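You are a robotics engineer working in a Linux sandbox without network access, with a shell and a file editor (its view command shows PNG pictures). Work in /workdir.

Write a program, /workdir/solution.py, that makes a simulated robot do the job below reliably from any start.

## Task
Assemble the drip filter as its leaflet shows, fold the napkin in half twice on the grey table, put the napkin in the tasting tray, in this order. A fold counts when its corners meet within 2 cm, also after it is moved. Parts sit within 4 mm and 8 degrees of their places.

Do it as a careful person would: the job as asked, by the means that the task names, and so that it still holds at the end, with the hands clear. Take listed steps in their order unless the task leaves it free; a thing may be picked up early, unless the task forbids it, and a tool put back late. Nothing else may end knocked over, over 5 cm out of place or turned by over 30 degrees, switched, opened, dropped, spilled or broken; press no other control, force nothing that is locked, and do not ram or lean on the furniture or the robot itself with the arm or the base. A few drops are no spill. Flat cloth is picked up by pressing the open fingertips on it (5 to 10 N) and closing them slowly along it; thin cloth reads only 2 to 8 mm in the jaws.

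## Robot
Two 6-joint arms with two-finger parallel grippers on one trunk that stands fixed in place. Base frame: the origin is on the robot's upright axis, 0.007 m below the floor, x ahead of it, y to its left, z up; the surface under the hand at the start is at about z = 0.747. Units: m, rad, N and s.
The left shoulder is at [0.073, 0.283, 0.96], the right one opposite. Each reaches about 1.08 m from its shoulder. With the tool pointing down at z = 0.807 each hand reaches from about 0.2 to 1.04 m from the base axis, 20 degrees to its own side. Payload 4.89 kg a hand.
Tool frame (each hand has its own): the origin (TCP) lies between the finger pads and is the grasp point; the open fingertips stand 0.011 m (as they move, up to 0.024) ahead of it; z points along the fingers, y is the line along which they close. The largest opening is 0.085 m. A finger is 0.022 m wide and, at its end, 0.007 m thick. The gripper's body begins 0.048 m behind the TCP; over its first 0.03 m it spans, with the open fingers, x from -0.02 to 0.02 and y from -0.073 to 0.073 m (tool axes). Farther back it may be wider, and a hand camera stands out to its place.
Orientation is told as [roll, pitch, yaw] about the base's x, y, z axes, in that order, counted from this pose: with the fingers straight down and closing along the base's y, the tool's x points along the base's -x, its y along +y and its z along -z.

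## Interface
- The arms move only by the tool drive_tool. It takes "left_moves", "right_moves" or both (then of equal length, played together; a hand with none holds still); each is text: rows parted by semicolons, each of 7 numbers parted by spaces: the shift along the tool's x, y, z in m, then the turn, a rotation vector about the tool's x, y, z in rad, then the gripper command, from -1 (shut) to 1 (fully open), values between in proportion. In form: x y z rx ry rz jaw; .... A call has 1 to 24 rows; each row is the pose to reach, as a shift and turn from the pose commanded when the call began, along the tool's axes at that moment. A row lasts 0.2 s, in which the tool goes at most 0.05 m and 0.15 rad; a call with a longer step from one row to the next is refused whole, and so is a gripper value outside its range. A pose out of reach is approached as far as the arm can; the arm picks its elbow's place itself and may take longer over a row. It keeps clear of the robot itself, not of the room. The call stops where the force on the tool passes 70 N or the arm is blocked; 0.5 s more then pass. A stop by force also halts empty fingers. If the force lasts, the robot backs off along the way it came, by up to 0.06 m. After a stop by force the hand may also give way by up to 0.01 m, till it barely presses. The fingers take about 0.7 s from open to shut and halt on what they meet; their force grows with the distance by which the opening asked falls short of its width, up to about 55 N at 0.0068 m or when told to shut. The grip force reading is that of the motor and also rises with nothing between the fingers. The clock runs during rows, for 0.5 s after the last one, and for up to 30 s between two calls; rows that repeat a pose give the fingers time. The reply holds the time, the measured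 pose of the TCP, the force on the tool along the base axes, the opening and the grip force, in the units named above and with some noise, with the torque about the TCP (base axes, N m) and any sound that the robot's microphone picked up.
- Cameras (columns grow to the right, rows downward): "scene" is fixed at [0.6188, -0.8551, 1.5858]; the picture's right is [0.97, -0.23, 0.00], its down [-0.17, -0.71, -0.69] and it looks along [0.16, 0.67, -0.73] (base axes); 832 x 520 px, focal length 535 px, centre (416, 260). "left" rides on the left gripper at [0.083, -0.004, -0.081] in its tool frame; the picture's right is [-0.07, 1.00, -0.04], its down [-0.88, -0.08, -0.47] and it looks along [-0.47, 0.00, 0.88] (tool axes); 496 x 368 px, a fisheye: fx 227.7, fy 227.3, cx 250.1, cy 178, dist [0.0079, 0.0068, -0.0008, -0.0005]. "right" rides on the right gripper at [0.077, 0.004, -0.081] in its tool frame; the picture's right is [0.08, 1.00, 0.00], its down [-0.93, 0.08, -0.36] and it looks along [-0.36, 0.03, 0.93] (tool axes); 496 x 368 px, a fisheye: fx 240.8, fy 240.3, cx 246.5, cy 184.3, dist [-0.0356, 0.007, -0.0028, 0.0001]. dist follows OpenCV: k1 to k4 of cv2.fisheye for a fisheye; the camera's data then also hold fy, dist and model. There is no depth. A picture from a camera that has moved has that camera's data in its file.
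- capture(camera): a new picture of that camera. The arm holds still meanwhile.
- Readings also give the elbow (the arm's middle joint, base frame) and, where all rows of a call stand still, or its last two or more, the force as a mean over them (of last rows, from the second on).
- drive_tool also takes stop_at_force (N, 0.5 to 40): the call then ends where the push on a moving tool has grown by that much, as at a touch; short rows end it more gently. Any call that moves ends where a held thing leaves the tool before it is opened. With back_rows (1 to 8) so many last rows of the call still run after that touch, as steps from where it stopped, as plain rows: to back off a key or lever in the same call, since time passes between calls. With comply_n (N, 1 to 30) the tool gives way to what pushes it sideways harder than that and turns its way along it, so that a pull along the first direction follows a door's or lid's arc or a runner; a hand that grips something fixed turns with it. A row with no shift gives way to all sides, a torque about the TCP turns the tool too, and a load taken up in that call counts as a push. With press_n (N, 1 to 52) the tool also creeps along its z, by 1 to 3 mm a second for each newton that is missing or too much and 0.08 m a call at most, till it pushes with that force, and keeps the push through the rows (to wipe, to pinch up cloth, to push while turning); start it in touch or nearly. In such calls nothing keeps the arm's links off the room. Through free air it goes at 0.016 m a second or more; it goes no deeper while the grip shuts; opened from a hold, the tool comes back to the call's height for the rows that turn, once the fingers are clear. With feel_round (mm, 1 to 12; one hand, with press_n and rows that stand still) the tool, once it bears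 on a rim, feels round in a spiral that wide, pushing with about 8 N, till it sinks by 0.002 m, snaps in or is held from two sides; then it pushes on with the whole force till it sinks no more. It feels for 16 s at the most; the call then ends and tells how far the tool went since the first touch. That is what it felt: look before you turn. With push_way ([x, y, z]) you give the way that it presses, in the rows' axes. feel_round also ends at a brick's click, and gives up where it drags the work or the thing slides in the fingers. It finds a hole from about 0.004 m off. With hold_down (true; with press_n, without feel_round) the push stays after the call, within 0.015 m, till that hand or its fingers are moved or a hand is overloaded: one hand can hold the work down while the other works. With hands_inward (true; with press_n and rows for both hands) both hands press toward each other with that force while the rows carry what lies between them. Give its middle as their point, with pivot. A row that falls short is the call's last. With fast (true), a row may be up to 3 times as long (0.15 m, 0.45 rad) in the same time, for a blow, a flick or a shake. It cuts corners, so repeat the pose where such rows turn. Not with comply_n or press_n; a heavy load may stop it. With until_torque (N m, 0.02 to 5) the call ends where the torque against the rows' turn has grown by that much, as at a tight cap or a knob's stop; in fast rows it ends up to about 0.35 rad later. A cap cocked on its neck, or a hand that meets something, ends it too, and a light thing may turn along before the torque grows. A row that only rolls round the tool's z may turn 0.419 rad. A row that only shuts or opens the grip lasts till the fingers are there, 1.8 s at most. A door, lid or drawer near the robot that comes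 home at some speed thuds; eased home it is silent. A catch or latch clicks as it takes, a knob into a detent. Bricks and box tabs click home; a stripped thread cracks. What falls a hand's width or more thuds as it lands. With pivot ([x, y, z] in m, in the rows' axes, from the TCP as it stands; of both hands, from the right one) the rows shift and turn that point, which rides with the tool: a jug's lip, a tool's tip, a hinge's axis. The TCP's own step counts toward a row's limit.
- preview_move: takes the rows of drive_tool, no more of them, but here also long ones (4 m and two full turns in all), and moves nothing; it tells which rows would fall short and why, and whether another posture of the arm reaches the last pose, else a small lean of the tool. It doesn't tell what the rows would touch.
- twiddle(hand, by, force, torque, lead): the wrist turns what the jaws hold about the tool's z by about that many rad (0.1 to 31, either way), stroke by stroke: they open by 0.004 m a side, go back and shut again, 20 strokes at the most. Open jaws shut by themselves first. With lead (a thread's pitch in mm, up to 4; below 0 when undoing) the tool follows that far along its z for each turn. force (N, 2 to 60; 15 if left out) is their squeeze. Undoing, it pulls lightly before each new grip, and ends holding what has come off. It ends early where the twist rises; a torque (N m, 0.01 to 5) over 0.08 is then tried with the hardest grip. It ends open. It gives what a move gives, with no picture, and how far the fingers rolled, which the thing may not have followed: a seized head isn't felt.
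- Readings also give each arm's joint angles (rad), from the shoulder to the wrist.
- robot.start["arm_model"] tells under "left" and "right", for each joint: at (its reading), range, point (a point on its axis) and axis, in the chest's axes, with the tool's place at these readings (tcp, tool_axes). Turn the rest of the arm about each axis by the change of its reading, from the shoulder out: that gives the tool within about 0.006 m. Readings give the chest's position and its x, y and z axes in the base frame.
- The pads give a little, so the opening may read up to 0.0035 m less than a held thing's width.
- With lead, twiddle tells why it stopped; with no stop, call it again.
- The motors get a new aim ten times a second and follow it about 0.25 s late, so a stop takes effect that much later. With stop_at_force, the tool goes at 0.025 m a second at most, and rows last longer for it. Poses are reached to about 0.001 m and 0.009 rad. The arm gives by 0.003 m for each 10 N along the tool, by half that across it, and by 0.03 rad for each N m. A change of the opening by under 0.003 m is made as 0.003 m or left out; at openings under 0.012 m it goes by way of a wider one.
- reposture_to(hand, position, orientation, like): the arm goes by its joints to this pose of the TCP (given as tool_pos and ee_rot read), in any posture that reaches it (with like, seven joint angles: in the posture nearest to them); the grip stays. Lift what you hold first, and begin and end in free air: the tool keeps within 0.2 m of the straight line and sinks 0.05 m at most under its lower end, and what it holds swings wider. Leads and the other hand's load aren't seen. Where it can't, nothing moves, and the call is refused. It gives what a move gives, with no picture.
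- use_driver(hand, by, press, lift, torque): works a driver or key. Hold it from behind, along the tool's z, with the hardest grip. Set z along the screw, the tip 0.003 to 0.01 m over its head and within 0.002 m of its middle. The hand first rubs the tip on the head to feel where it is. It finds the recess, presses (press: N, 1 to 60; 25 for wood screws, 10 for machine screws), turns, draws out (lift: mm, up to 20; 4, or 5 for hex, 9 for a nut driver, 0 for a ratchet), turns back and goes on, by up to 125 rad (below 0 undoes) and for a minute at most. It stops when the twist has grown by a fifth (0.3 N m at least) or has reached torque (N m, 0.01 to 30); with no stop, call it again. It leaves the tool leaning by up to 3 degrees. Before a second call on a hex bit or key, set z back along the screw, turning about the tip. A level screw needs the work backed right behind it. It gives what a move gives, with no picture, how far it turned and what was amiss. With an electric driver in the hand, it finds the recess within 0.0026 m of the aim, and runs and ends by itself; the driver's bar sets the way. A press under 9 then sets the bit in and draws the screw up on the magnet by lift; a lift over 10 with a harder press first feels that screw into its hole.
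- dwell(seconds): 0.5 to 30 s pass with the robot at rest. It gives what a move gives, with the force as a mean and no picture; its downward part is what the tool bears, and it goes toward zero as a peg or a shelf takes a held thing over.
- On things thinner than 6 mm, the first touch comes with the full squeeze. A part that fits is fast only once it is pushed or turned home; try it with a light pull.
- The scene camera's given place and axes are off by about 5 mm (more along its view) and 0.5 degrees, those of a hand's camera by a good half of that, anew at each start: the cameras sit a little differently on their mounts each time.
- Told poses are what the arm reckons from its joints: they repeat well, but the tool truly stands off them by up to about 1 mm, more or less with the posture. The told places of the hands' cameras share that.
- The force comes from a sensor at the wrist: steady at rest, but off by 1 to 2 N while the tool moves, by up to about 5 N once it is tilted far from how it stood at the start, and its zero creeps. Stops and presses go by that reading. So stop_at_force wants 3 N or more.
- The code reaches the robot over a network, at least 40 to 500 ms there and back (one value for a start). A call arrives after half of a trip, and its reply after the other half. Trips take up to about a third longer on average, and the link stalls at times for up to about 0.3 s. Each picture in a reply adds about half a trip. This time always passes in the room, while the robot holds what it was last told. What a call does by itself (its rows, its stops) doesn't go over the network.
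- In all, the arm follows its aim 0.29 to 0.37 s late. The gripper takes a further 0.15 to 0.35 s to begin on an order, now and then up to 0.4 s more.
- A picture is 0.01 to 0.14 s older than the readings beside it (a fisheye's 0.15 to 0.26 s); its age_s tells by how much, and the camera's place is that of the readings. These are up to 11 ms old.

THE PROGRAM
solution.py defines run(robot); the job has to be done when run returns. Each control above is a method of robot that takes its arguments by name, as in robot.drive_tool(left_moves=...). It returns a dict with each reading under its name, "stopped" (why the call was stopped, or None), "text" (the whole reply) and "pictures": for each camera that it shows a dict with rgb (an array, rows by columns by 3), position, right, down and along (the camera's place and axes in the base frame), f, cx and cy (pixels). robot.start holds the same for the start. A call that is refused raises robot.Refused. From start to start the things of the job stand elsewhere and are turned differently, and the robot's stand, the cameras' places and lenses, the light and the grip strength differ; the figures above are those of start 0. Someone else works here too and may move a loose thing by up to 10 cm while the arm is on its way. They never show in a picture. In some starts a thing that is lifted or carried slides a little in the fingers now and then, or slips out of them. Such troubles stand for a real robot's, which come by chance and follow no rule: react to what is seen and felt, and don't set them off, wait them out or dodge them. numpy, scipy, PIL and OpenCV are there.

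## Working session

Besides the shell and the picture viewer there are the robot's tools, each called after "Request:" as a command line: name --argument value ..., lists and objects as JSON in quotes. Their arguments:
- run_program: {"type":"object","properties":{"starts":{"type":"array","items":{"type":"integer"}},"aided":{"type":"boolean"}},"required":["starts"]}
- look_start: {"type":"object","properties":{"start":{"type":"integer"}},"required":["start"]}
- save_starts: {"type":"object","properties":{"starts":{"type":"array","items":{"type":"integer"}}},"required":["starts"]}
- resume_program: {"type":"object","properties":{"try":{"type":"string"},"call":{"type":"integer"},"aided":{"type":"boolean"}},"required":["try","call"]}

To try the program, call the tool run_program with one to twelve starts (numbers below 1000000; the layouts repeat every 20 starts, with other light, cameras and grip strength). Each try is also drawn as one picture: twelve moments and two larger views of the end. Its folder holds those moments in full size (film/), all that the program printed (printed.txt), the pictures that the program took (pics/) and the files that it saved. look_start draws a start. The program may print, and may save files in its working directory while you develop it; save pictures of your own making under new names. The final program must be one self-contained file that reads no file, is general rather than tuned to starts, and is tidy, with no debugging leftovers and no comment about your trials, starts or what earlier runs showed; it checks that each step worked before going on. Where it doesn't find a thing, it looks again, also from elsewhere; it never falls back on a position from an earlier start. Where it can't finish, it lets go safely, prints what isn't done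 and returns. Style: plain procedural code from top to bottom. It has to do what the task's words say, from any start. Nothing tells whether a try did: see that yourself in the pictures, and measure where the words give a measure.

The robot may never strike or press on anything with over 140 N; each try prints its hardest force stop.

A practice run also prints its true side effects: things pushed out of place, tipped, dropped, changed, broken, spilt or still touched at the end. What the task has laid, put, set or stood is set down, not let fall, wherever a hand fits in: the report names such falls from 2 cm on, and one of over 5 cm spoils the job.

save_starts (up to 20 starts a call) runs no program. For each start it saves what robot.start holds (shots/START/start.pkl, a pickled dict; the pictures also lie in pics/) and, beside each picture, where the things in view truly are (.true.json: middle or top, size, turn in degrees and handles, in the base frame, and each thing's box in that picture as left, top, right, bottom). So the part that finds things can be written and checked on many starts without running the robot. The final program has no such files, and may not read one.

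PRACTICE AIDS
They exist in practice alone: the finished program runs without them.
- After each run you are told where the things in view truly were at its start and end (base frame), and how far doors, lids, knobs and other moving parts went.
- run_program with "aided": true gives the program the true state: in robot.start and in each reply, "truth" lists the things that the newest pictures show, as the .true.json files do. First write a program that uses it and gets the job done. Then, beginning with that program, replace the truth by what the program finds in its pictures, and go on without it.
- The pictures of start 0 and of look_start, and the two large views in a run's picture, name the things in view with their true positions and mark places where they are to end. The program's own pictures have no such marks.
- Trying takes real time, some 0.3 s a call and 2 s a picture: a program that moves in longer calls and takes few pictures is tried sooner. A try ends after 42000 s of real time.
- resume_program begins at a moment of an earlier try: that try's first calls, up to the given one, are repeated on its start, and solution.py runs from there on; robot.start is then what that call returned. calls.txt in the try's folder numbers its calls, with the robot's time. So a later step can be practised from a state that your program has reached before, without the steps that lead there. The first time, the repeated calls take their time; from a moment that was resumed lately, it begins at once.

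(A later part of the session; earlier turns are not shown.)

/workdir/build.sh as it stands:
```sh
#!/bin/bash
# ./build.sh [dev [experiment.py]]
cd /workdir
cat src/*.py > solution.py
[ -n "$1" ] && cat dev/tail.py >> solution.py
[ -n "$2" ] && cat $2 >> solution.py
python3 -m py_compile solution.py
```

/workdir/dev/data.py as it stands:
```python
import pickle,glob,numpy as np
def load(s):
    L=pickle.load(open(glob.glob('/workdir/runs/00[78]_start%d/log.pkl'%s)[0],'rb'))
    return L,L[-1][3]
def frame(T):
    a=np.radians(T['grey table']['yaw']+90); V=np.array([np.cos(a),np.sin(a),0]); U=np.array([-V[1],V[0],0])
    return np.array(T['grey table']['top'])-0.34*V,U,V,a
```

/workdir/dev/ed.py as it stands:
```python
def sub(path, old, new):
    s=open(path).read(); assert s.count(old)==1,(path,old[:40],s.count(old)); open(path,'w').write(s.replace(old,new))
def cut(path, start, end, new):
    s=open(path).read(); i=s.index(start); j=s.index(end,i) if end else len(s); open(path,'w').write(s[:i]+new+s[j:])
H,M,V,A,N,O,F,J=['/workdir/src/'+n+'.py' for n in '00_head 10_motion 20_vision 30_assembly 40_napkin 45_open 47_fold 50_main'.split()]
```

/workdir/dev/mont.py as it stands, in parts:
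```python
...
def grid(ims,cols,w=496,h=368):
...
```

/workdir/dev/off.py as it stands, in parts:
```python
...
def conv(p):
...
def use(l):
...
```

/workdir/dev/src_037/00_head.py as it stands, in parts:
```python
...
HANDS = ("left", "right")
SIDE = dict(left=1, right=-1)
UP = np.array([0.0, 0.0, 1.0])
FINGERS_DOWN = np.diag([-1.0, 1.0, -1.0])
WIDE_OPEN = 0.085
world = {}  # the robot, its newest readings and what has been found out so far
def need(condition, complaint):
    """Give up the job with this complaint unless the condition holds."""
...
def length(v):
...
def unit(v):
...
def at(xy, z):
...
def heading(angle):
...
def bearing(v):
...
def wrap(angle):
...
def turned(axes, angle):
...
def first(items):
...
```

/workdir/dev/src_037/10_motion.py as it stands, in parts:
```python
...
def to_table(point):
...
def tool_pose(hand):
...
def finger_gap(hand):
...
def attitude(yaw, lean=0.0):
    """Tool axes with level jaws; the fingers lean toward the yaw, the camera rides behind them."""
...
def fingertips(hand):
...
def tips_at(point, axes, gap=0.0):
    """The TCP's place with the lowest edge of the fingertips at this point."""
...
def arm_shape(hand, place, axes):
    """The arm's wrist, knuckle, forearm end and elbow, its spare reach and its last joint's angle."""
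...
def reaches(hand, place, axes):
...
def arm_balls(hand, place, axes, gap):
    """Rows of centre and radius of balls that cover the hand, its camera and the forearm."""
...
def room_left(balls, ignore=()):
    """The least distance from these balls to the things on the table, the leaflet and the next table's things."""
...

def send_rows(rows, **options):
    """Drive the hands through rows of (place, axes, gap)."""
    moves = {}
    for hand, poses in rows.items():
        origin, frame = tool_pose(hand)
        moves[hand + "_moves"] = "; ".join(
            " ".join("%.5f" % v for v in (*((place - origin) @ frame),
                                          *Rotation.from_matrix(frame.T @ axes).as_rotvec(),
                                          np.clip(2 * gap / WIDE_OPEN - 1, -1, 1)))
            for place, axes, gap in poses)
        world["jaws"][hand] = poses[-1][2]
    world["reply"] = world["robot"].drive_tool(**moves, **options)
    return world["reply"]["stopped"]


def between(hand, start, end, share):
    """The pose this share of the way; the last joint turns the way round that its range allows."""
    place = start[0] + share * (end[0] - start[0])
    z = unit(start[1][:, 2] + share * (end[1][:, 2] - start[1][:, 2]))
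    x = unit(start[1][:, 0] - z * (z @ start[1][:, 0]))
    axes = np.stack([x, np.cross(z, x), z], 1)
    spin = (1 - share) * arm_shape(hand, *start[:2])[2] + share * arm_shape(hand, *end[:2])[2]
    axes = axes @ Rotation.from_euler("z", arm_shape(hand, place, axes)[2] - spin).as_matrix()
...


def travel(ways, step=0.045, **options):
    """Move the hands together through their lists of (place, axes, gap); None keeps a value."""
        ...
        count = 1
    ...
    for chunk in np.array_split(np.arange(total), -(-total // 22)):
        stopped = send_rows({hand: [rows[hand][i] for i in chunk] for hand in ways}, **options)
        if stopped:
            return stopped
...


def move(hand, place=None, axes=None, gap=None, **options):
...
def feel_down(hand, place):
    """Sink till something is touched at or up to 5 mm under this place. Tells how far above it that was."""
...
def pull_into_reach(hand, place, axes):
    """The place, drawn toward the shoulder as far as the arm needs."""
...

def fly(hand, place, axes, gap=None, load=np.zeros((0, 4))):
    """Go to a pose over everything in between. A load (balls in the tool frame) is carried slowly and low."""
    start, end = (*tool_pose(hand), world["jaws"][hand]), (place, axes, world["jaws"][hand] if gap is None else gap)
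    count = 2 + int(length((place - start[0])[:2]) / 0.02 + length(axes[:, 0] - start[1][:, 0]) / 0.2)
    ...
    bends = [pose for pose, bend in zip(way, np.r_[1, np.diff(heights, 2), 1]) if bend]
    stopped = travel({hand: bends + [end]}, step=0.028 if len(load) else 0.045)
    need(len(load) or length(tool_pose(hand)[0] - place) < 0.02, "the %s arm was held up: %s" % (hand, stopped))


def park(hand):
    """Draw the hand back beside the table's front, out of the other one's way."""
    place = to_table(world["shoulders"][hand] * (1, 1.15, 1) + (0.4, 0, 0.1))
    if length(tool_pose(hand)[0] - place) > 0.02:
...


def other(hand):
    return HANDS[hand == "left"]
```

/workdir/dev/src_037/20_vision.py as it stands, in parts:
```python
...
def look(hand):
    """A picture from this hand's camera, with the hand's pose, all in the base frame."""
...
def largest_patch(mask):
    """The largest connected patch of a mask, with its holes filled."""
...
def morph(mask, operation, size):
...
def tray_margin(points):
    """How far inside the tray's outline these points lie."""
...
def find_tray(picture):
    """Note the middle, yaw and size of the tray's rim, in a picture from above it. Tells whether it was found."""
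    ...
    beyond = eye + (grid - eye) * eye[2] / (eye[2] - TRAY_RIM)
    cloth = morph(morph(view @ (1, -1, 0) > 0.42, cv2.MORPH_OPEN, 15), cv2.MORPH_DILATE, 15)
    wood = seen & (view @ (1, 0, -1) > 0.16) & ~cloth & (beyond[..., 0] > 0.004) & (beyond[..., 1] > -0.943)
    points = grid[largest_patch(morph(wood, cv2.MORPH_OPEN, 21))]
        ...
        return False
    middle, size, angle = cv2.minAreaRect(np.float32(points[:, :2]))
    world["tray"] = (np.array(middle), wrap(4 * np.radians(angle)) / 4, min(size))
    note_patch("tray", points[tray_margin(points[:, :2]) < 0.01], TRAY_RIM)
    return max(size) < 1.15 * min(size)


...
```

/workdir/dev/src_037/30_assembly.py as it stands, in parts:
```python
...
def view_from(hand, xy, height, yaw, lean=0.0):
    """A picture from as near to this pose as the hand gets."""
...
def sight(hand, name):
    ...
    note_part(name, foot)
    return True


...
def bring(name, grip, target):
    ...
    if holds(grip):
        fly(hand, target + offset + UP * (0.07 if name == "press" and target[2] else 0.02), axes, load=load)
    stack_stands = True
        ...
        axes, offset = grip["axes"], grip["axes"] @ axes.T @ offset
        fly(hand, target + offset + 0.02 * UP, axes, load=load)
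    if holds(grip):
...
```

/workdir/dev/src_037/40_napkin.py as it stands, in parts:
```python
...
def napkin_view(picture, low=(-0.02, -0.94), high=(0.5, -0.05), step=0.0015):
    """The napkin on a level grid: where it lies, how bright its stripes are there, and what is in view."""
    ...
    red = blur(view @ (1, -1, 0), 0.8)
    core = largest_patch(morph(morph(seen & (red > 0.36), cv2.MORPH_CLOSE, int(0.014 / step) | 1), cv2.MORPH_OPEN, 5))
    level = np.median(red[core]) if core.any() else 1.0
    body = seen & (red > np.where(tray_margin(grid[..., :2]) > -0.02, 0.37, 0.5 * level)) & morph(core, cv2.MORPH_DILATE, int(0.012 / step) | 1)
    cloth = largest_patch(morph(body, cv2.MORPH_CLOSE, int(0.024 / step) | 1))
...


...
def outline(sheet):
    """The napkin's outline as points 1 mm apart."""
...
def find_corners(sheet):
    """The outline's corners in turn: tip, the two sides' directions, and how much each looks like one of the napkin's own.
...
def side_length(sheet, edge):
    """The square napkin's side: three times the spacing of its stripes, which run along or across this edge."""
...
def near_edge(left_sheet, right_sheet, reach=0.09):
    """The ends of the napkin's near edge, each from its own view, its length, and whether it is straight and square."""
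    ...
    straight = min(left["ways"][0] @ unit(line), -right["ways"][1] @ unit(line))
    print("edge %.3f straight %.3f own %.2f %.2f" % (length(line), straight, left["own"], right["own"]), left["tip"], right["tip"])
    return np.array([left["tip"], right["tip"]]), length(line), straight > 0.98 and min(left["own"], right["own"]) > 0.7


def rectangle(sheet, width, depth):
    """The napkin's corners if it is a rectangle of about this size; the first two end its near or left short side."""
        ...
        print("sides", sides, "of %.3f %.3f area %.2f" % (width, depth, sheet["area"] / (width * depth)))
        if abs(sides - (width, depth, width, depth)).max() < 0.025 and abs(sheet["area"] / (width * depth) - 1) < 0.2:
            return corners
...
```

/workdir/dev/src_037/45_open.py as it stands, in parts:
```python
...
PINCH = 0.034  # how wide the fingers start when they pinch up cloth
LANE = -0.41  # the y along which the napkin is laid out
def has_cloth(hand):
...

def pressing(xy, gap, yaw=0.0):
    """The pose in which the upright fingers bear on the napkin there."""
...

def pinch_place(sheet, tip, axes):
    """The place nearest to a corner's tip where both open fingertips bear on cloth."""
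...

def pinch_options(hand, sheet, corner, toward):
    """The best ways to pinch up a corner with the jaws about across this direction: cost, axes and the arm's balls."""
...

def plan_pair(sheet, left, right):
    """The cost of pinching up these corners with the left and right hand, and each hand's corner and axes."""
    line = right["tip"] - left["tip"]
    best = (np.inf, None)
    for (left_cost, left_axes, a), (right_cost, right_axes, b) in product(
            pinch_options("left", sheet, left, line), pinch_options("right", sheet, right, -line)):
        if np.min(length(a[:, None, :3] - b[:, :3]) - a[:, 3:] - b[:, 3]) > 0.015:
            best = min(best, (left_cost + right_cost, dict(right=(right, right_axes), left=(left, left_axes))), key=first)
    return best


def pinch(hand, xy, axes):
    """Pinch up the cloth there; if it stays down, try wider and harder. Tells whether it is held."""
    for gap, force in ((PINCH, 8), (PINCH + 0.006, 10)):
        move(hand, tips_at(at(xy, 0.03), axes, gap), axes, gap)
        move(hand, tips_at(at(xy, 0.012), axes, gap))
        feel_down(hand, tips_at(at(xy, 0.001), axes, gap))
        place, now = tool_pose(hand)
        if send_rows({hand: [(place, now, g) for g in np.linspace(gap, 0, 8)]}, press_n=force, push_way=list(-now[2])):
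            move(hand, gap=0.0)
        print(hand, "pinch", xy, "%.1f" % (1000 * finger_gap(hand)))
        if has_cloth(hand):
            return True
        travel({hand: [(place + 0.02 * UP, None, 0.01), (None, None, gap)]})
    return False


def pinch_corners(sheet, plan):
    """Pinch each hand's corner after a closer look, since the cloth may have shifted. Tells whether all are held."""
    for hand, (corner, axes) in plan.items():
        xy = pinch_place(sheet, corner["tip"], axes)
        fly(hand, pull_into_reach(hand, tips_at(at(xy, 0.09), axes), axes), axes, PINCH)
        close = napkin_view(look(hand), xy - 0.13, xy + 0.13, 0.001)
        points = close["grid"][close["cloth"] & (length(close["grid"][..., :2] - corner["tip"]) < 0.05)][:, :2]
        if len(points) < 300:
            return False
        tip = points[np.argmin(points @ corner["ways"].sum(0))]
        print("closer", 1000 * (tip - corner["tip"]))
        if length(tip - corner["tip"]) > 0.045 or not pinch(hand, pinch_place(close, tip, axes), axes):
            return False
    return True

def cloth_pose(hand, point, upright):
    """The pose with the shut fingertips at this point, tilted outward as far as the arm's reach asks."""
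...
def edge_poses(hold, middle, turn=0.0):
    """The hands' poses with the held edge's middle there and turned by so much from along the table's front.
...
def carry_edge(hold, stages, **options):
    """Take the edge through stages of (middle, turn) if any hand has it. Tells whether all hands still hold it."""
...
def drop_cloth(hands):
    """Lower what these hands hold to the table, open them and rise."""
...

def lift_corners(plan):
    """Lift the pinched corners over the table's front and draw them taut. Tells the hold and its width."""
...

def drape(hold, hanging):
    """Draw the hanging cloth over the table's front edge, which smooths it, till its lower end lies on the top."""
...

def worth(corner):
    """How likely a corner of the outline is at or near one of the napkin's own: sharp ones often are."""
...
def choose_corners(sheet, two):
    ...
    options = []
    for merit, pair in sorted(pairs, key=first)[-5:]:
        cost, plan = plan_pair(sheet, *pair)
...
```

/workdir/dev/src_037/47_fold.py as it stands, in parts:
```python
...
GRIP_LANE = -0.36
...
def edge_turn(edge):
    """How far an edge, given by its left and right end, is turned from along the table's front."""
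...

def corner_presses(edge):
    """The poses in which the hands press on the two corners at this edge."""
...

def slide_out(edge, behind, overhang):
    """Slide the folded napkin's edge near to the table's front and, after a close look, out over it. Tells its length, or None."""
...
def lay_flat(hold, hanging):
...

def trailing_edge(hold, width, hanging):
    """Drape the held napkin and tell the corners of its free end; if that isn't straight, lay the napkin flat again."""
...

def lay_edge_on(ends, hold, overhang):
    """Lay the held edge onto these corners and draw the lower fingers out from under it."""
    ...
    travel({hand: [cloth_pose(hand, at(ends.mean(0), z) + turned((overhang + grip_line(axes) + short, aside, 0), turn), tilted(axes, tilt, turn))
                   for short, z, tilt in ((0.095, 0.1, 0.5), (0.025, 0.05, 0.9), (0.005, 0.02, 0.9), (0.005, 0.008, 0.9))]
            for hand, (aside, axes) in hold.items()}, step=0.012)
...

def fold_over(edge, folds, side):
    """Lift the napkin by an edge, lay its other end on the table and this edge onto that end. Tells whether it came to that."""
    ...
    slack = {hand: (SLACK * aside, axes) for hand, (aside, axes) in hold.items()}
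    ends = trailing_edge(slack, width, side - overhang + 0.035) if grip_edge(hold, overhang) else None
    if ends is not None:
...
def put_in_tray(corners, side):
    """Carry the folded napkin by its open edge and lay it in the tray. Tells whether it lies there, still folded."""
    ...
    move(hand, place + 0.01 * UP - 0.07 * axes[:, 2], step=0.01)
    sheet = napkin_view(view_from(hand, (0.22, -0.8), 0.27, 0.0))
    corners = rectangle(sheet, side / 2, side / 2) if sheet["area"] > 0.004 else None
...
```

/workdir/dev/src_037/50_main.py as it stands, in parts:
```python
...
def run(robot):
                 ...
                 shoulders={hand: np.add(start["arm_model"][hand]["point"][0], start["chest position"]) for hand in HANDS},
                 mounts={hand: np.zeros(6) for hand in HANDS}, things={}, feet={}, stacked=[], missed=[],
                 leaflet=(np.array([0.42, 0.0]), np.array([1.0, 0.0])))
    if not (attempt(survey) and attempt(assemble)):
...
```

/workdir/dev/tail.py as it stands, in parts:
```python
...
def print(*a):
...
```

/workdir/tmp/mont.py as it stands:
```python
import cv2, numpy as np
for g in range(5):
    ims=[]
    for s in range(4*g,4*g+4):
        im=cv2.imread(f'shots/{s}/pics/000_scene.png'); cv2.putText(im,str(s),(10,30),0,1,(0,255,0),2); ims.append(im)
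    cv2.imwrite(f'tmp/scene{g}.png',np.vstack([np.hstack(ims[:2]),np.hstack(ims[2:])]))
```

```bash
cd /workdir && cat > tmp/ed1.py <<'E'
exec(open('/workdir/dev/ed.py').read())
# ---- motion
sub(M,'''        stopped = send_rows({hand: [rows[hand][i] for i in chunk] for hand in ways}, **options)
''','''        if not all(within_a_row(hand, *rows[hand][chunk[0]][:2]) for hand in ways):
            return "it fell behind"
        stopped = send_rows({hand: [rows[hand][i] for i in chunk] for hand in ways}, **options)
''')
sub(M,'''def between(hand''','''def within_a_row(hand, place, axes):
    return length(place - tool_pose(hand)[0]) < 0.049 and Rotation.from_matrix(axes.T @ tool_pose(hand)[1]).magnitude() < 0.149


def between(hand''')
sub(M,'''def send_rows(''','''def room_between(a, b):
    """The least distance between two sets of balls."""
    return np.min(length(a[:, None, :3] - b[:, :3]) - a[:, 3:] - b[:, 3])


def send_rows(''')
sub(M,'''def fly(hand, place, axes, gap=None, load=np.zeros((0, 4))):
    """Go to a pose over everything in between. A load (balls in the tool frame) is carried slowly and low."""
''','''def glide(hand, place, axes, gap=None, load=np.zeros((0, 4))):
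    """Go to a pose over everything in between, and tell whether the hand got there.

    A load (balls in the tool frame) is carried slowly and low.
    """
''')
sub(M,'''    stopped = travel({hand: bends + [end]}, step=0.028 if len(load) else 0.045)
    need(len(load) or length(tool_pose(hand)[0] - place) < 0.02, "the %s arm was held up: %s" % (hand, stopped))
''','''    travel({hand: bends + [end]}, step=0.028 if len(load) else 0.045)
    return length(tool_pose(hand)[0] - place) < 0.02


def fly(hand, place, axes, gap=None):
    need(glide(hand, place, axes, gap), "the %s arm was held up: %s" % (hand, world["reply"]["stopped"]))
''')
s=open(A).read(); s=s.replace('fly(hand, target + offset + UP *','glide(hand, target + offset + UP *').replace('fly(hand, target + offset + 0.02','glide(hand, target + offset + 0.02'); open(A,'w').write(s)
# ---- vision
sub(V,'''cv2.MORPH_DILATE, 15)
''','''cv2.MORPH_DILATE, 15) & (tray_margin(grid[..., :2]) < 0)
''')
sub(J,'''missed=[],
                 leaflet=(np.array([0.42, 0.0]), np.array([1.0, 0.0])))''','''missed=[], pinched=[],
                 leaflet=(np.array([0.42, 0.0]), np.array([1.0, 0.0])), tray=(np.zeros(2), 0.0, 0.0))''')
sub(N,'''    core = largest_patch(morph(morph(seen & (red > 0.36), cv2.MORPH_CLOSE, int(0.014 / step) | 1), cv2.MORPH_OPEN, 5))
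''','''    on_wood = tray_margin(grid[..., :2]) > -0.02
    core = seen & (red > np.where(on_wood, 0.47, 0.36))
    core = largest_patch(morph(morph(core, cv2.MORPH_CLOSE, int(0.014 / step) | 1), cv2.MORPH_OPEN, 5))
''')
sub(N,'''(red > np.where(tray_margin(grid[..., :2]) > -0.02, 0.37, 0.5 * level))''','''(red > np.where(on_wood, 0.73, 0.5) * level)''')
sub(N,'''    print("edge %.3f straight %.3f own %.2f %.2f" % (length(line), straight, left["own"], right["own"]), left["tip"], right["tip"])
    return np.array([left["tip"], right["tip"]]), length(line), straight > 0.98 and min(left["own"], right["own"]) > 0.7
''','''    bulge = max(np.max((outline(sheet) - left["tip"]) @ heading(bearing(line) - np.pi / 2)) for sheet in (left_sheet, right_sheet))
    print("edge %.3f straight %.3f own %.2f %.2f" % (length(line), straight, left["own"], right["own"]), left["tip"], right["tip"], "bulge %.3f" % bulge)
    return np.array([left["tip"], right["tip"]]), length(line), straight > 0.975 and bulge < 0.025 and min(left["own"], right["own"]) > 0.7
''')
sub(N,'''and abs(sheet["area"] / (width * depth) - 1) < 0.2:''','''and 0.92 < sheet["area"] / (width * depth) < 1.2:''')
# ---- opening
cut(O,'def pressing(','def pinch_place(','''def pressing(x, y, yaw, gap):
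    """The pose in which the upright fingers bear on the napkin there."""
    return tips_at(np.array([x, y, 0.002]), attitude(yaw), gap), attitude(yaw), gap


def can_press(hand, touch):
    place, axes, gap = pressing(*touch)
    return reaches(hand, place + 0.03 * UP, axes) and room_left(arm_balls(hand, place, axes, gap)) > 0.004


def stroke(starts, ends, force=3.5):
    """Press the fingers lightly on the napkin and take each hand from one touch (x, y, yaw, gap) to another."""
    for hand, touch in starts.items():
        place, axes, gap = pressing(*touch)
        fly(hand, place + 0.025 * UP, axes, gap)
        feel_down(hand, place)
    count = max(length(np.subtract(ends[hand], starts[hand]) / (0.007, 0.007, 0.05, 0.005)) for hand in starts)
    rows = {}
    for hand in starts:
        poses = [pressing(*touch) for touch in np.linspace(starts[hand], ends[hand], min(24, 3 + int(count)))]
        rows[hand] = [(place + UP * (tool_pose(hand)[0] - poses[0][0]), axes, gap) for place, axes, gap in poses]
    send_rows(rows, press_n=force)
    travel({hand: [(tool_pose(hand)[0] + 0.05 * UP, None, None)] for hand in starts})


def see_napkin():
    """A view of the whole napkin from above; if an edge of it hangs over the table's front, it is slid in first."""
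    for view in [((0.16, -0.45), 0.36, 0.0)] * 2 + [((0.2, -0.4), 0.36, 1.5), ((0.16, -0.45), 0.36, 0.0)]:
        sheet = napkin_view(view_from("right", *view))
        points = sheet["grid"][sheet["cloth"]]
        brink = points[points[:, 0] < 0.004]
        if len(brink) * sheet["step"] ** 2 > 0.0004 and points[:, 0].max() < 0.34:
            print("slide in")
            depth = min(0.1, points[:, 0].max() / 2)
            stroke(*(dict(right=(x, np.median(brink[:, 1]), 0, WIDE_OPEN)) for x in (depth, depth + 0.05)))
        elif sheet["area"] > 0.009:
            break
    need(sheet["area"] > 0.004, "the napkin isn't to be seen")
    return sheet


''')
cut(O,'def plan_pair(','def cloth_pose(','''def plan_pair(sheet, left, right):
    """The cost of pinching up these corners with the left and right hand, and each hand's corner and axes.

    The nearer corner comes first, so that the other arm can come down from above.
    """
    corners = dict(left=left, right=right)
    near, far = sorted(HANDS, key=lambda hand: corners[hand]["tip"][0])
    options = [pinch_options(hand, sheet, corners[hand], corners[other(hand)]["tip"] - corners[hand]["tip"]) for hand in (near, far)]
    for (near_cost, near_axes, a), (far_cost, far_axes, b) in sorted(product(*options), key=lambda pair: pair[0][0] + pair[1][0]):
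        if all(room_between(a, b + (0, 0, rise, 0)) > 0.015 for rise in (-0.02, 0.04, 0.1)):
            return near_cost + far_cost, {near: (corners[near], near_axes), far: (corners[far], far_axes)}
    return np.inf, None


def pinch(hand, xy, axes):
    """Pinch up the cloth there and lift it a little; if it stays down, try wider and harder. Tells whether it is held."""
    for gap, force in ((PINCH, 8.5), (PINCH + 0.006, 10)):
        move(hand, tips_at(at(xy, 0.03), axes, gap), axes, gap)
        move(hand, tips_at(at(xy, 0.012), axes, gap))
        feel_down(hand, tips_at(at(xy, 0.001), axes, gap))
        place, now = tool_pose(hand)
        send_rows({hand: [(place, now, g) for g in np.linspace(gap, 0, 8)]}, press_n=force, push_way=list(-now[2]))
        move(hand, tips_at(at(xy, 0.02), axes), gap=0.0, step=0.005)
        print(hand, "pinch", xy, "%.1f" % (1000 * finger_gap(hand)))
        if has_cloth(hand):
            return True
    return False


def pinch_corner(hand, sheet, corner, axes):
    """Pinch up a corner after a closer look, since the cloth may have shifted. Tells whether it is held."""
    world["pinched"].append(corner["tip"])
    xy = pinch_place(sheet, corner["tip"], axes)
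    if not glide(hand, pull_into_reach(hand, tips_at(at(xy, 0.09), axes), axes), axes, PINCH):
        print("held up")
        return False
    close = napkin_view(look(hand), xy - 0.13, xy + 0.13, 0.001)
    points = close["grid"][close["cloth"] & (length(close["grid"][..., :2] - corner["tip"]) < 0.06)][:, :2]
    if len(points) < 300:
        return False
    tip = points[np.argmin(points @ corner["ways"].sum(0))]
    print("closer", 1000 * (tip - corner["tip"]))
    return length(tip - corner["tip"]) < 0.055 and pinch(hand, pinch_place(close, tip, axes), axes)


''')
cut(O,'def lift_corners(','def drape(','''def lift_corners():
    """Lift the two pinched corners over the table's front and draw them taut. Tells the hold and its width."""
    left, right = map(fingertips, HANDS)
    middle, width, turn = (left + right) / 2, length(left - right), wrap(bearing(right - left) + np.pi / 2)
    upright = {}
    for hand in HANDS:
        inward = -SIDE[hand] * np.pi / 2
        twist = np.clip(wrap(bearing(tool_pose(hand)[1][:, 1]) - turn - np.pi / 2 - inward), -1.2, 1.2)
        upright[hand] = attitude(inward, 0.3 * (width < 0.22)) @ turned(np.eye(3), -twist)

    def hold(apart):
        return {hand: (SIDE[hand] * apart / 2, axes) for hand, axes in upright.items()}

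    goal, ways = np.array([0.05, LANE, 0.33]), {hand: [] for hand in HANDS}
    for (share, z), hand in product(((0, 0.12), (0.25, 0.2), (0.5, 0.26), (0.75, 0.3), (1, 0.33)), HANDS):
        axes = between(hand, (*tool_pose(hand), 0), (*edge_poses(hold(width), goal)[hand][:2], 0), share)[1]
        point = at(middle + share * (goal - middle), z) + turned((0, SIDE[hand] * width / 2, 0), turn * (1 - share))
        ways[hand].append(cloth_pose(hand, point, axes))
    travel(ways, step=0.035)
    if carry_edge(hold(width - 0.012), [(goal,)]):
        carry_edge(hold(0.4), [(goal,)], stop_at_force=3, step=0.012)
        print("stretch %.3f -> %.3f" % (width, length(fingertips("left") - fingertips("right"))))
        width = length(fingertips("left") - fingertips("right")) - 0.015
    return hold(width), width


''')
cut(O,'def worth(',None,'''def drag_across(hand):
    """Draw the cloth by one corner over the table's front edge and on across the top, so that its other corners trail."""
    park(other(hand))
    start, end = LANE - 0.16 * SIDE[hand], LANE + 0.2 * SIDE[hand]
    far = next((x for x in np.arange(0.28, 0.15, -0.01) if can_press(hand, (x + 0.02, end, 0, PINCH))), 0.15)
    hold = {hand: (0.0, attitude(0))}
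    carry_edge(hold, [((x, start, z),) for x, z in ((0.06, 0.4), (-0.05, 0.4), (-0.05, 0.14), (0.04, 0.05))])
    carry_edge(hold, [((far - 0.09, start, 0.035),), ((far, end, 0.035),)], step=0.028)


def worth(corner):
    """How likely a corner of the outline is one of the napkin's own (sharp ones mostly are), less for each pinch there so far."""
    tries = sum(length(tip - corner["tip"]) < 0.025 for tip in world["pinched"][-6:])
    return np.clip(max(corner["own"], 2 * corner["ways"][0] @ corner["ways"][1]), 0.22, 0.85) * 0.6 ** tries


def pair_worth(a, b, round_trip):
    """How likely two corners of the outline lie on one edge of the napkin, and best at its ends."""
    chord, arc = length(a["tip"] - b["tip"]), round_trip / 2 - abs(abs(b["run"] - a["run"]) - round_trip / 2)
    if not 0.14 < chord < 0.35:
        return 0.0
    if arc < chord + 0.05:
        return worth(a) * worth(b) * (0.7 + chord / 0.3 * (arc < chord + 0.02))
    if min(a["own"], b["own"]) > 0.6:
        return worth(a) * worth(b) * (0.8 if a["stripe"] != b["stripe"] else 0.1)
    return worth(a) * worth(b) * 0.4 * (arc < 0.4)


def choose_corners(sheet, two):
    """Each hand's corner and axes: for two corners that seem to end one edge if there are such, else for the most likely one."""
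    corners, round_trip = [c for c in find_corners(sheet) if c["tip"][0] > 0], 0.001 * len(outline(sheet))
    pairs = [(pair_worth(a, b, round_trip), (a, b)) for a, b in permutations(corners, 2) if two and unit(b["tip"] - a["tip"])[1] < 0.4]
    options = [(0.0, None)]
    for merit, pair in sorted(pairs, key=first)[-6:]:
        cost, plan = plan_pair(sheet, *pair)
        options.append((merit / (1 + 0.2 * cost), plan))
    for corner, hand in product(sorted(corners, key=worth)[-4:], HANDS):
        for cost, axes, _ in pinch_options(hand, sheet, corner, np.array([1, -0.5 * SIDE[hand]]))[:1]:
            options.append(((0.08 - 0.04 * SIDE[hand]) * worth(corner) / (1 + 0.2 * cost), {hand: (corner, axes)}))
    merit, plan = max(options, key=first)
    need(plan, "no corner of the napkin is in reach")
    print("area %.3f merit %.2f" % (sheet["area"], merit), *["%s %s %.2f" % (h[0], c["tip"], c["own"]) for h, (c, _) in plan.items()])
    return plan


def lay_out(sheet, two):
    """Lift the napkin by one or two corners and lay it down again, more open than it was."""
    plan = choose_corners(sheet, two)
    if all(pinch_corner(hand, sheet, *plan[hand]) for hand in plan):
        hold, width = lift_corners() if len(plan) == 2 else (None, 0.0)
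        holding = list(filter(has_cloth, plan))
        if len(holding) == 2:
            drape(hold, np.hypot(0.31, max(0.28 - width, 0)))
        elif holding:
            drag_across(*holding)
    drop_cloth([hand for hand in plan if world["jaws"][hand] < 0.08])

''')
sub(O,'''    hold = {hand: (0.0, attitude(0))}
    carry_edge(hold, [((x,''','''    hold = {hand: (0.0, attitude(0))}
    move(hand, *cloth_pose(hand, at(fingertips(hand), max(fingertips(hand)[2], 0.2)), tool_pose(hand)[1]))
    carry_edge(hold, [((x,''')
# ---- folding
cut(F,'def corner_presses(','def slide_out(','''def corner_touches(edge):
    """Where the hands press on the two corners at this edge."""
    turn = edge_turn(edge)
    return {hand: (*(end + 0.054 * heading(turn - 0.73 * SIDE[hand])), turn, 0.02) for hand, end in zip(HANDS, edge)}


def smoothing_touches(edge, gap):
    """Touches with the jaws along the diagonals from the corners at this edge, and the inner finger at one place for any gap."""
    turn = edge_turn(edge)
    return {hand: (*(end + (0.082 - gap / 2) * heading(turn - SIDE[hand] * np.pi / 4)), turn + SIDE[hand] * np.pi / 4, gap)
            for hand, end in zip(HANDS, edge)}


def slide_out_by_corners(edge, overhang):
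    """Stroke the curl out of the open napkin's near corners and, a hand on each, slide them out over the table's front.

    Tells the length of their edge, or None.
    """
    for hand in HANDS:
        stroke(*({hand: smoothing_touches(edge, gap)[hand]} for gap in (0.014, 0.07)), force=2.5)
    sheets = {}
    for hand, touch in reversed(corner_touches(edge).items()):
        place, axes, _ = pressing(*touch)
        fly(hand, pull_into_reach(hand, place + 0.06 * UP, axes), axes, WIDE_OPEN)
        sheets[hand] = napkin_view(look(hand), place[:2] - 0.14, place[:2] + 0.14, 0.001)
    ends, width, straight = near_edge(sheets["left"], sheets["right"], 0.06)
    if not straight or length(ends - edge).max() > 0.04:
        return None
    stroke(corner_touches(ends), corner_touches(np.array([(-overhang, GRIP_LANE + side * width / 2) for side in (1, -1)])))
    return width


def slide_edge(edge, x, behind):
    """Slide the folded napkin, pressed this far behind an edge, till that edge lies along the table's front at this x."""
    turn = edge_turn(edge)
    place, axes, _ = pressing(*(edge.mean(0) + behind * heading(turn)), 0, WIDE_OPEN)
    start = pull_into_reach("right", place, axes)
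    end = (x + behind, GRIP_LANE, 0) + turned(start - place, -turn)
    stroke(dict(right=(*start[:2], 0, WIDE_OPEN)), dict(right=(*end[:2], -1.06 * turn, WIDE_OPEN)))


''')
cut(F,'def trailing_edge(','def lay_edge_on(','''def trailing_edge(hold, width, hanging, leeway):
    """Drape the held napkin and tell the corners of its free end; unless that matches the held edge, lay the napkin flat again.

    The end is looked at a second time from nearer by, as it may shift when the hands line up with it.
    """
    if not lay_flat(hold, hanging):
        return None
    stages = [((0.23, LANE, 0.12),), ((0.16, LANE, 0.11),)]
    for reach, allowed in ((0.09, leeway), (0.06, 0.03)):
        if not carry_edge(hold, stages, step=0.02):
            return None
        ends, seen_width, straight = near_edge(*(napkin_view(look(hand), (-0.02, -0.68), (0.2, -0.15), 0.001) for hand in HANDS), reach)
        if not straight or max(abs(seen_width - width), 0.7 * np.ptp(ends[:, 0])) > allowed:
            lay_flat(hold, hanging)
            return None
        stages = [(at(ends.mean(0) + 0.095 * heading(edge_turn(ends)), 0.085), edge_turn(ends))]
    return ends


''')
sub(F,'((0.095, 0.1, 0.5), (0.025','((0.07, 0.08, 0.5), (0.025')
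sub(F,'def fold_over(edge, folds, side):','def fold_over(edge, folds, side, leeway):')
sub(F,'side - overhang + 0.035) if','side - overhang + 0.035, leeway) if')
cut(F,'''    sheet = napkin_view(view_from(hand, (0.22''',None,'''    picture = view_from(hand, (0.22, -0.8), 0.27, 0.0)
    if not find_tray(picture):
        return False
    sheet = napkin_view(picture)
    corners = rectangle(sheet, side / 2, side / 2) if sheet["area"] > 0.004 else None
    return corners is not None and tray_margin(corners).min() > 0.004


def serve_napkin():
    """Lay the napkin open, fold it twice and put it in the tray; whenever it isn't as neat as it should be, begin anew."""
    world["things"].pop("napkin", None)
    folds = side = tries = 0
    for _ in range(32):
        sheet = see_napkin()
        corners = rectangle(sheet, side / 2, side / folds) if folds else None
        if corners is None or tray_margin(corners).max() > 0:
            edge, side, straight = near_edge(sheet, sheet)
            flat = straight and sheet["area"] > 0.062
            tucked = flat and side < side_length(sheet, edge) - 0.02
            if flat and not tucked and tries < 5 and all(can_press(*touch) for touch in corner_touches(edge).items()):
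                folds, tries = int(fold_over(edge, 0, side, 0.007 + 0.003 * tries)), tries + 1
            else:
                lay_out(sheet, two=not tucked)
                folds = tries = 0
        elif folds == 1:
            folds += fold_over(corners[:2], 1, side, 0.02)
        elif put_in_tray(corners, side):
            return
    need(False, "the napkin won't lie neatly")

''')
sub(V,'''    middle, size, angle = cv2.minAreaRect(np.float32(points[:, :2]))
''','''    middle, size, angle = cv2.minAreaRect(np.float32(points[:, :2]))
    if max(size) > 1.15 * min(size):
        return False
''')
sub(V,'''    return max(size) < 1.15 * min(size)
''','''    return True
''')
E
python3 tmp/ed1.py && ./build.sh dev && cat > tmp/u7.py <<'E'
exec(open('/workdir/dev/off.py').read())
for s,l in pickle.load(open('tmp/trays.pkl','rb')):
    p=use(l); old=world['tray']; ok=find_tray(p); new=world['tray']; sh=napkin_view(p)
    print(s,ok,np.round(1000*(new[0]-old[0])),'%.3f %.3f'%(old[2],new[2]),end=' '); c=rectangle(sh,.162,.162); print('   margin',None if c is None else tray_margin(c).min())
E
python3 tmp/u7.py
```

```text
40 True [-1. -0.] 0.242 0.242 sides [0.16436486 0.16657901 0.16893103 0.16523106] of 0.162 0.162 area 1.07
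   margin 0.0289609470741497
42 True [0. 0.] 0.218 0.219 sides [0.15516819 0.16494175 0.16467292 0.16666021] of 0.162 0.162 area 1.03
   margin 0.018910661149669897
44 True [-0. -0.] 0.225 0.225 sides [0.16002116 0.1521127  0.17004064 0.15796721] of 0.162 0.162 area 0.99
   margin 0.01762168728968569
54 True [0. 0.] 0.216 0.216 sides [0.1619642  0.16800926 0.16441232 0.16597289] of 0.162 0.162 area 1.06
   margin 0.013063122053268553
41 True [-0.  0.] 0.215 0.214 sides [0.15473304 0.15732315 0.16021458 0.16350081] of 0.162 0.162 area 0.98
   margin 0.023831752266837314
43 True [-0.  0.] 0.226 0.226 sides [0.15679596 0.16068864 0.16265112 0.16377678] of 0.162 0.162 area 1.01
   margin 0.02756935537494494
45 True [ 0. -0.] 0.237 0.237 sides [0.16537342 0.16242754 0.17884129 0.17189907] of 0.162 0.162 area 1.11
   margin 0.020218975134947068
46 True [-0.  0.] 0.219 0.219 sides [0.16156311 0.16353871 0.1647962  0.16256253] of 0.162 0.162 area 1.03
   margin 0.02002133013856211
48 True [-0.  0.] 0.224 0.224 sides [0.16107776 0.1594088  0.16608417 0.16220727] of 0.162 0.162 area 1.02
   margin 0.020558697438477894
49 True [-0.  1.] 0.241 0.242 sides [0.1614172  0.15787458 0.16541328 0.16455037] of 0.162 0.162 area 1.02
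   margin 0.034891427129218666
```

```bash
cd /workdir && python3 - <<'E'
exec(open('/workdir/dev/ed.py').read())
sub(O,'''if world["jaws"][hand] < 0.08])''','''if world["jaws"][hand] < 0.08] or plan)''')
E
cat > dev/mock.py <<'E'
# kinematic stand-in for the robot: exec after dev/off.py, then mock(logged_entry); .worst = least room to things / between arms / spare reach
class Mock:
    class Refused(Exception): pass
    def __init__(s,loud):
        s.r={'stopped':None}; s.floor=0.0015; s.loud=loud; s.worst=dict(room=(1,''),arms=(1,''),spare=(1,'')); s.rows=0
        for h in HANDS: s.r.update({h+'_tool_pos':np.array([.46,.483*SIDE[h],1.06]),h+'_ee_rot':[0,0,0],h+'_finger_gap':.085})
    def drive_tool(s,**k):
        s.r=dict(s.r); f=sys._getframe(2); balls={}
        while f.f_code.co_name in('travel','move','glide','fly','carry_edge'): f=f.f_back
        who=f.f_code.co_name
        for h in HANDS:
            balls[h]=[arm_balls(h,*tool_pose(h),finger_gap(h))]*25
            if h+'_moves' not in k: continue
            rows=np.array([r.split() for r in k[h+'_moves'].split(';')],float); assert len(rows)<=24
            R0=Rotation.from_euler('xyz',s.r[h+'_ee_rot']).as_matrix()@FINGERS_DOWN; p0=s.r[h+'_tool_pos']
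            full=np.vstack([np.zeros(7),rows]); rot=Rotation.from_rotvec(full[:,3:6])
            assert length(np.diff(full[:,:3],axis=0)).max()<=.05 and (rot[:-1].inv()*rot[1:]).magnitude().max()<=.15,'long row '+who
            poses=[(to_table(p0+R0@r[:3]),world['axes'].T@R0@q.as_matrix(),(r[6]+1)*.0425) for r,q in zip(full,rot)]
            balls[h]=[arm_balls(h,*p) for p in poses]
            for key,v in (('room',min(map(room_left,balls[h]))),('spare',min(arm_shape(h,*p[:2])[1] for p in poses))): s.worst[key]=min(s.worst[key],(round(float(v),3),who+h[0]))
            s.r.update({h+'_tool_pos':p0+R0@rows[-1,:3],h+'_ee_rot':Rotation.from_matrix(R0@rot[-1].as_matrix()@FINGERS_DOWN).as_euler('xyz'),h+'_finger_gap':max((rows[-1,6]+1)*.0425,s.floor)})
            if s.loud: sys.stdout.write('   %s %s %d %s\n'%(who,h[0],len(rows),np.round(to_table(s.r[h+'_tool_pos']),3)))
        s.rows+=len(rows)
        s.worst['arms']=min(s.worst['arms'],(round(float(min(map(room_between,*balls.values()))),3),who))
        return s.r
def mock(l,loud=False):
    use(l); world['robot']=Mock(loud); world['reply']=world['robot'].r; world['jaws']={h:.085 for h in HANDS}; world['pinched']=[]
def snap(*a): pass
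E
cat > tmp/u8.py <<'E'
exec(open('/workdir/dev/off.py').read()); exec(open('/workdir/dev/mock.py').read())
data=pickle.load(open('tmp/views.pkl','rb')); out=[]; P=print
def print(*a): out.append(' '.join(map(str,a)))
np.set_printoptions(precision=2)
_ch=choose_corners
def choose_corners(*a):
    global plan,dt; t=time.time(); plan=_ch(*a); dt=time.time()-t; return plan
for s,i,l in data:
    mock(l); p=conv(l['pic']); sh=napkin_view(p); c=to_table(l['truth']['napkin']['own_corners'])[:,:2]
    if sh['area']<.004 or sh['area']>.075 or min(max(length(c[0]-c[1]),length(c[2]-c[3])),max(length(c[0]-c[3]),length(c[2]-c[1])))<.035: continue
    look=lambda h:p; out.clear(); lay_out(sh,True)
    ids=[''.join(map(str,np.flatnonzero(length(c-k['tip'])<.035))) or '-' for k,_ in plan.values()]
    P(s,i,out[0][11:21],''.join(h[0] for h in plan),*ids,'%.1fs'%dt,*[(k,*v) for k,v in world['robot'].worst.items() if v[0]<.004])
E
python3 tmp/u8.py
```

```text
40 39 merit 0.25 rl 3 - 2.7s
42 43 merit 0.12 rl 3 - 2.2s
42 46 merit 0.48 lr 0 3 1.9s
44 35 merit 0.20 rl 3 - 2.1s
44 38 merit 0.89 rl 2 1 2.2s ('room', -0.01, 'drapel')
44 48 merit 0.39 rl 2 01 2.2s
44 51 merit 0.50 lr 13 2 2.2s
44 54 merit 0.85 lr 0 3 2.3s
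44 56 merit 0.51 lr 2 3 2.4s ('room', -0.004, 'drapel')
44 67 merit 1.06 rl 3 2 2.6s
54 36 merit 0.40 lr - 3 2.2s
54 39 merit 1.13 lr 1 2 2.3s ('room', -0.034, 'drapel')
54 50 merit 1.28 rl 2 1 2.5s ('room', -0.015, 'drapel')
41 36 merit 0.10 r 3 2.1s
41 39 merit 0.29 lr 0 3 1.3s
43 32 merit 0.24 rl 3 - 2.4s
45 31 merit 0.55 rl 3 2 2.1s
45 50 merit 0.07 lr - 1 2.1s
45 52 merit 0.82 rl 03 - 2.2s
45 55 merit 0.23 rl - 1 2.2s ('room', -0.023, 'drapel') ('arms', -0.011, 'pinch_corner')
45 61 merit 0.13 rl 3 - 2.6s
45 67 merit 0.09 r 3 1.4s
45 70 merit 0.13 lr - - 1.8s
45 71 merit 0.09 lr - - 0.8s ('room', -0.027, 'drapel')
45 74 merit 1.12 rl 1 - 2.5s
46 28 merit 0.51 rl 3 2 2.5s
46 31 merit 0.94 rl 0 3 1.6s ('room', -0.006, 'drapel')
46 32 merit 0.43 rl 0 3 1.6s
46 44 merit 0.96 rl 13 0 1.0s ('room', -0.009, 'drapel')
46 46 merit 0.75 rl 13 0 2.8s ('room', -0.002, 'drapel')
47 30 merit 0.13 rl 3 - 2.8s
47 33 merit 0.14 rl 2 3 2.5s
47 34 merit 0.10 r 2 2.3s
47 36 merit 0.97 lr 1 - 2.4s ('arms', -0.054, 'pinch_corner')
48 31 merit 0.47 rl - 1 1.9s
48 34 merit 0.94 lr 02 3 2.3s
48 37 merit 0.13 lr - 3 0.7s
48 38 merit 0.31 lr - 3 2.1s ('arms', -0.053, 'pinch_corner')
48 41 merit 0.31 lr 0 3 1.5s ('arms', -0.072, 'pinch_corner')
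48 42 merit 0.08 r 3 1.3s
48 48 merit 0.47 lr 1 0 1.9s ('room', 0.003, 'pinchr')
48 51 merit 0.25 lr - 3 2.5s
48 53 merit 1.09 lr - 3 2.4s ('room', 0.001, 'pinchr')
48 71 merit 0.74 rl 03 - 2.2s
49 46 merit 0.14 lr - - 2.1s ('room', -0.034, 'drapel') ('arms', 0.001, 'pinch_corner')
49 49 merit 0.87 lr 1 - 2.2s ('room', -0.006, 'drop_clothl')
49 52 merit 0.48 lr 0 3 2.2s ('room', -0.005, 'drop_clothl') ('arms', -0.014, 'pinch_corner')
49 55 merit 0.44 rl 3 0 2.0s
49 58 merit 0.40 rl 3 0 2.1s
50 41 merit 0.35 lr 3 - 2.2s ('arms', -0.046, 'pinch_corner')
50 44 merit 0.39 lr 2 3 2.6s
50 47 merit 0.83 rl 2 1 2.5s
50 50 merit 1.16 lr 1 2 0.9s ('arms', -0.068, 'pinch_corner')
50 52 merit 1.12 lr 1 2 0.8s ('room', -0.015, 'drapel') ('arms', -0.068, 'pinch_corner')
```

```bash
cd /workdir && python3 - <<'E'
exec(open('/workdir/dev/ed.py').read())
cut(M,'def park(','def other(','''def parked(hand):
    """The hand's pose beside the table's front, out of the other one's way."""
    return to_table(world["shoulders"][hand] * (1, 1.15, 1) + (0.4, 0, 0.1)), world["axes"].T @ attitude(0), WIDE_OPEN


def park(hand):
    if length(tool_pose(hand)[0] - parked(hand)[0]) > 0.02:
        fly(hand, *parked(hand))


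''')
cut(O,'def pinch_options(','def pinch(','''def over_pinch(hand, xy, axes):
    """The pose from which the hand comes down for a pinch."""
    return pull_into_reach(hand, tips_at(at(xy, 0.09), axes), axes), axes, PINCH


def pinch_options(hand, sheet, corner, toward):
    """The best ways to pinch up a corner with the jaws about across this direction: cost, place and axes."""
    yaw = bearing(max(corner["ways"], key=lambda way: way @ toward)) if corner["own"] > 0.5 else bearing(toward)
    options = []
    for turn in np.arange(-1.6, 1.7, 0.2):
        xy = pinch_place(sheet, corner["tip"], attitude(yaw + turn))
        for lean in np.arange(-0.8, 0.9, 0.1):
            axes = attitude(yaw + turn, lean)
            if all(reaches(hand, tips_at(at(xy, z), axes), axes) for z in (0, 0.07)):
                if room_left(arm_balls(hand, tips_at(at(xy, 0.003), axes), axes, PINCH)) > 0.004:
                    options.append((lean ** 2 + 0.3 * abs(lean) + 0.5 * abs(turn), xy, axes))
    return sorted(options, key=first)[:40]


def pinch_balls(hand, xy, axes):
    """The arm's balls while it pinches there, and all that it sweeps through on its way from where it parks."""
    start, end = parked(hand), over_pinch(hand, xy, axes)
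    way = [between(hand, start, end, share) for share in np.linspace(0.4, 1, 7)]
    poses = [(tips_at(at(xy, z), axes), axes, PINCH) for z in (0.02, 0.0, 0.06)]
    poses += [(pull_into_reach(hand, at(place, 0.125), frame), frame, gap) for place, frame, gap in way]
    balls = [arm_balls(hand, *pose) for pose in poses]
    return balls[0], np.vstack(balls)


def plan_pair(sheet, left, right):
    """The cost of pinching up these corners with the left and right hand, and each hand's corner and axes, in the order to go."""
    corners, options = dict(left=left, right=right), {}
    for hand, corner in corners.items():
        options[hand] = [(cost, hand, axes, *pinch_balls(hand, xy, axes))
                         for cost, xy, axes in pinch_options(hand, sheet, corner, corners[other(hand)]["tip"] - corner["tip"])]
    for pair in sorted(product(options["right"], options["left"]), key=lambda pair: sum(map(first, pair))):
        for (cost, hand, axes, still, _), (next_cost, next_hand, next_axes, _, swept) in permutations(pair):
            if room_between(still, swept) > 0.015:
                return cost + next_cost, {hand: (corners[hand], axes), next_hand: (corners[next_hand], next_axes)}
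    return np.inf, None


''')
sub(O,'glide(hand, pull_into_reach(hand, tips_at(at(xy, 0.09), axes), axes), axes, PINCH)','glide(hand, *over_pinch(hand, xy, axes))')
sub(O,'''    plan = choose_corners(sheet, two)
''','''    plan = choose_corners(sheet, two)
    park(other(next(iter(plan))))
''')
cut(O,'''    upright = {}
''','''    goal, ways''','''    twist = {hand: np.clip(wrap(bearing(SIDE[hand] * tool_pose(hand)[1][:, 1]) - turn), -1.2, 1.2) for hand in HANDS}

    def hold(apart):
        return {hand: (SIDE[hand] * apart / 2 - max(apart / 2 - 0.135, 0),
                       attitude(-SIDE[hand] * np.pi / 2, 0.3 * (apart < 0.21)) @ turned(np.eye(3), -twist[hand])) for hand in HANDS}

''')
sub(O,'''for merit, pair in sorted(pairs, key=first)[-6:]:''','''for merit, pair in sorted(pairs, key=first)[-5:]:''')
E
python3 tmp/u8.py | tr '\n' ';'
```

```text
40 39 merit 0.25 rl 3 - 4.0s ('room', -0.002, 'drop_clothr');42 43 merit 0.12 rl 3 - 3.3s ('room', 0.003, 'drop_clothr');42 46 merit 0.48 lr 0 3 3.3s ('room', -0.004, 'drop_clothr');44 35 merit 0.20 rl 3 - 2.8s;44 38 merit 0.89 rl 2 1 3.5s;44 48 merit 0.39 rl 2 01 3.1s;44 51 merit 0.50 rl 2 13 3.5s;44 54 merit 0.85 rl 3 0 3.4s;44 56 merit 0.51 rl 3 2 3.9s;44 67 merit 1.06 rl 3 2 3.7s;54 36 merit 0.40 rl 3 - 2.8s ('room', -0.003, 'drop_clothl');54 39 merit 1.13 rl 2 1 3.1s ('room', -0.003, 'drop_clothl');54 50 merit 1.28 rl 2 1 3.5s ('room', -0.003, 'drop_clothl');Traceback (most recent call last):
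  File "/workdir/tmp/u8.py", line 11, in <module>
    look=lambda h:p; out.clear(); lay_out(sh,True)
                                  ~~~~~~~^^^^^^^^^
  File "/workdir/src/45_open.py", line 251, in lay_out
    if all(pinch_corner(hand, sheet, *plan[hand]) for hand in plan):
       ~~~^^^^^^^^^^^^^^^^^^^^^^^^^^^^^^^^^^^^^^^^^^^^^^^^^^^^^^^^^
  File "/workdir/src/45_open.py", line 251, in <genexpr>
    if all(pinch_corner(hand, sheet, *plan[hand]) for hand in plan):
           ~~~~~~~~~~~~^^^^^^^^^^^^^^^^^^^^^^^^^^
  File "/workdir/src/45_open.py", line 122, in pinch_corner
    xy = pinch_place(sheet, corner["tip"], axes)
  File "/workdir/src/45_open.py", line 55, in pinch_place
    across = unit(axes[:2, 1])
                  ~~~~^^^^^^^
IndexError: too many indices for array: array is 1-dimensional, but 2 were indexed
```

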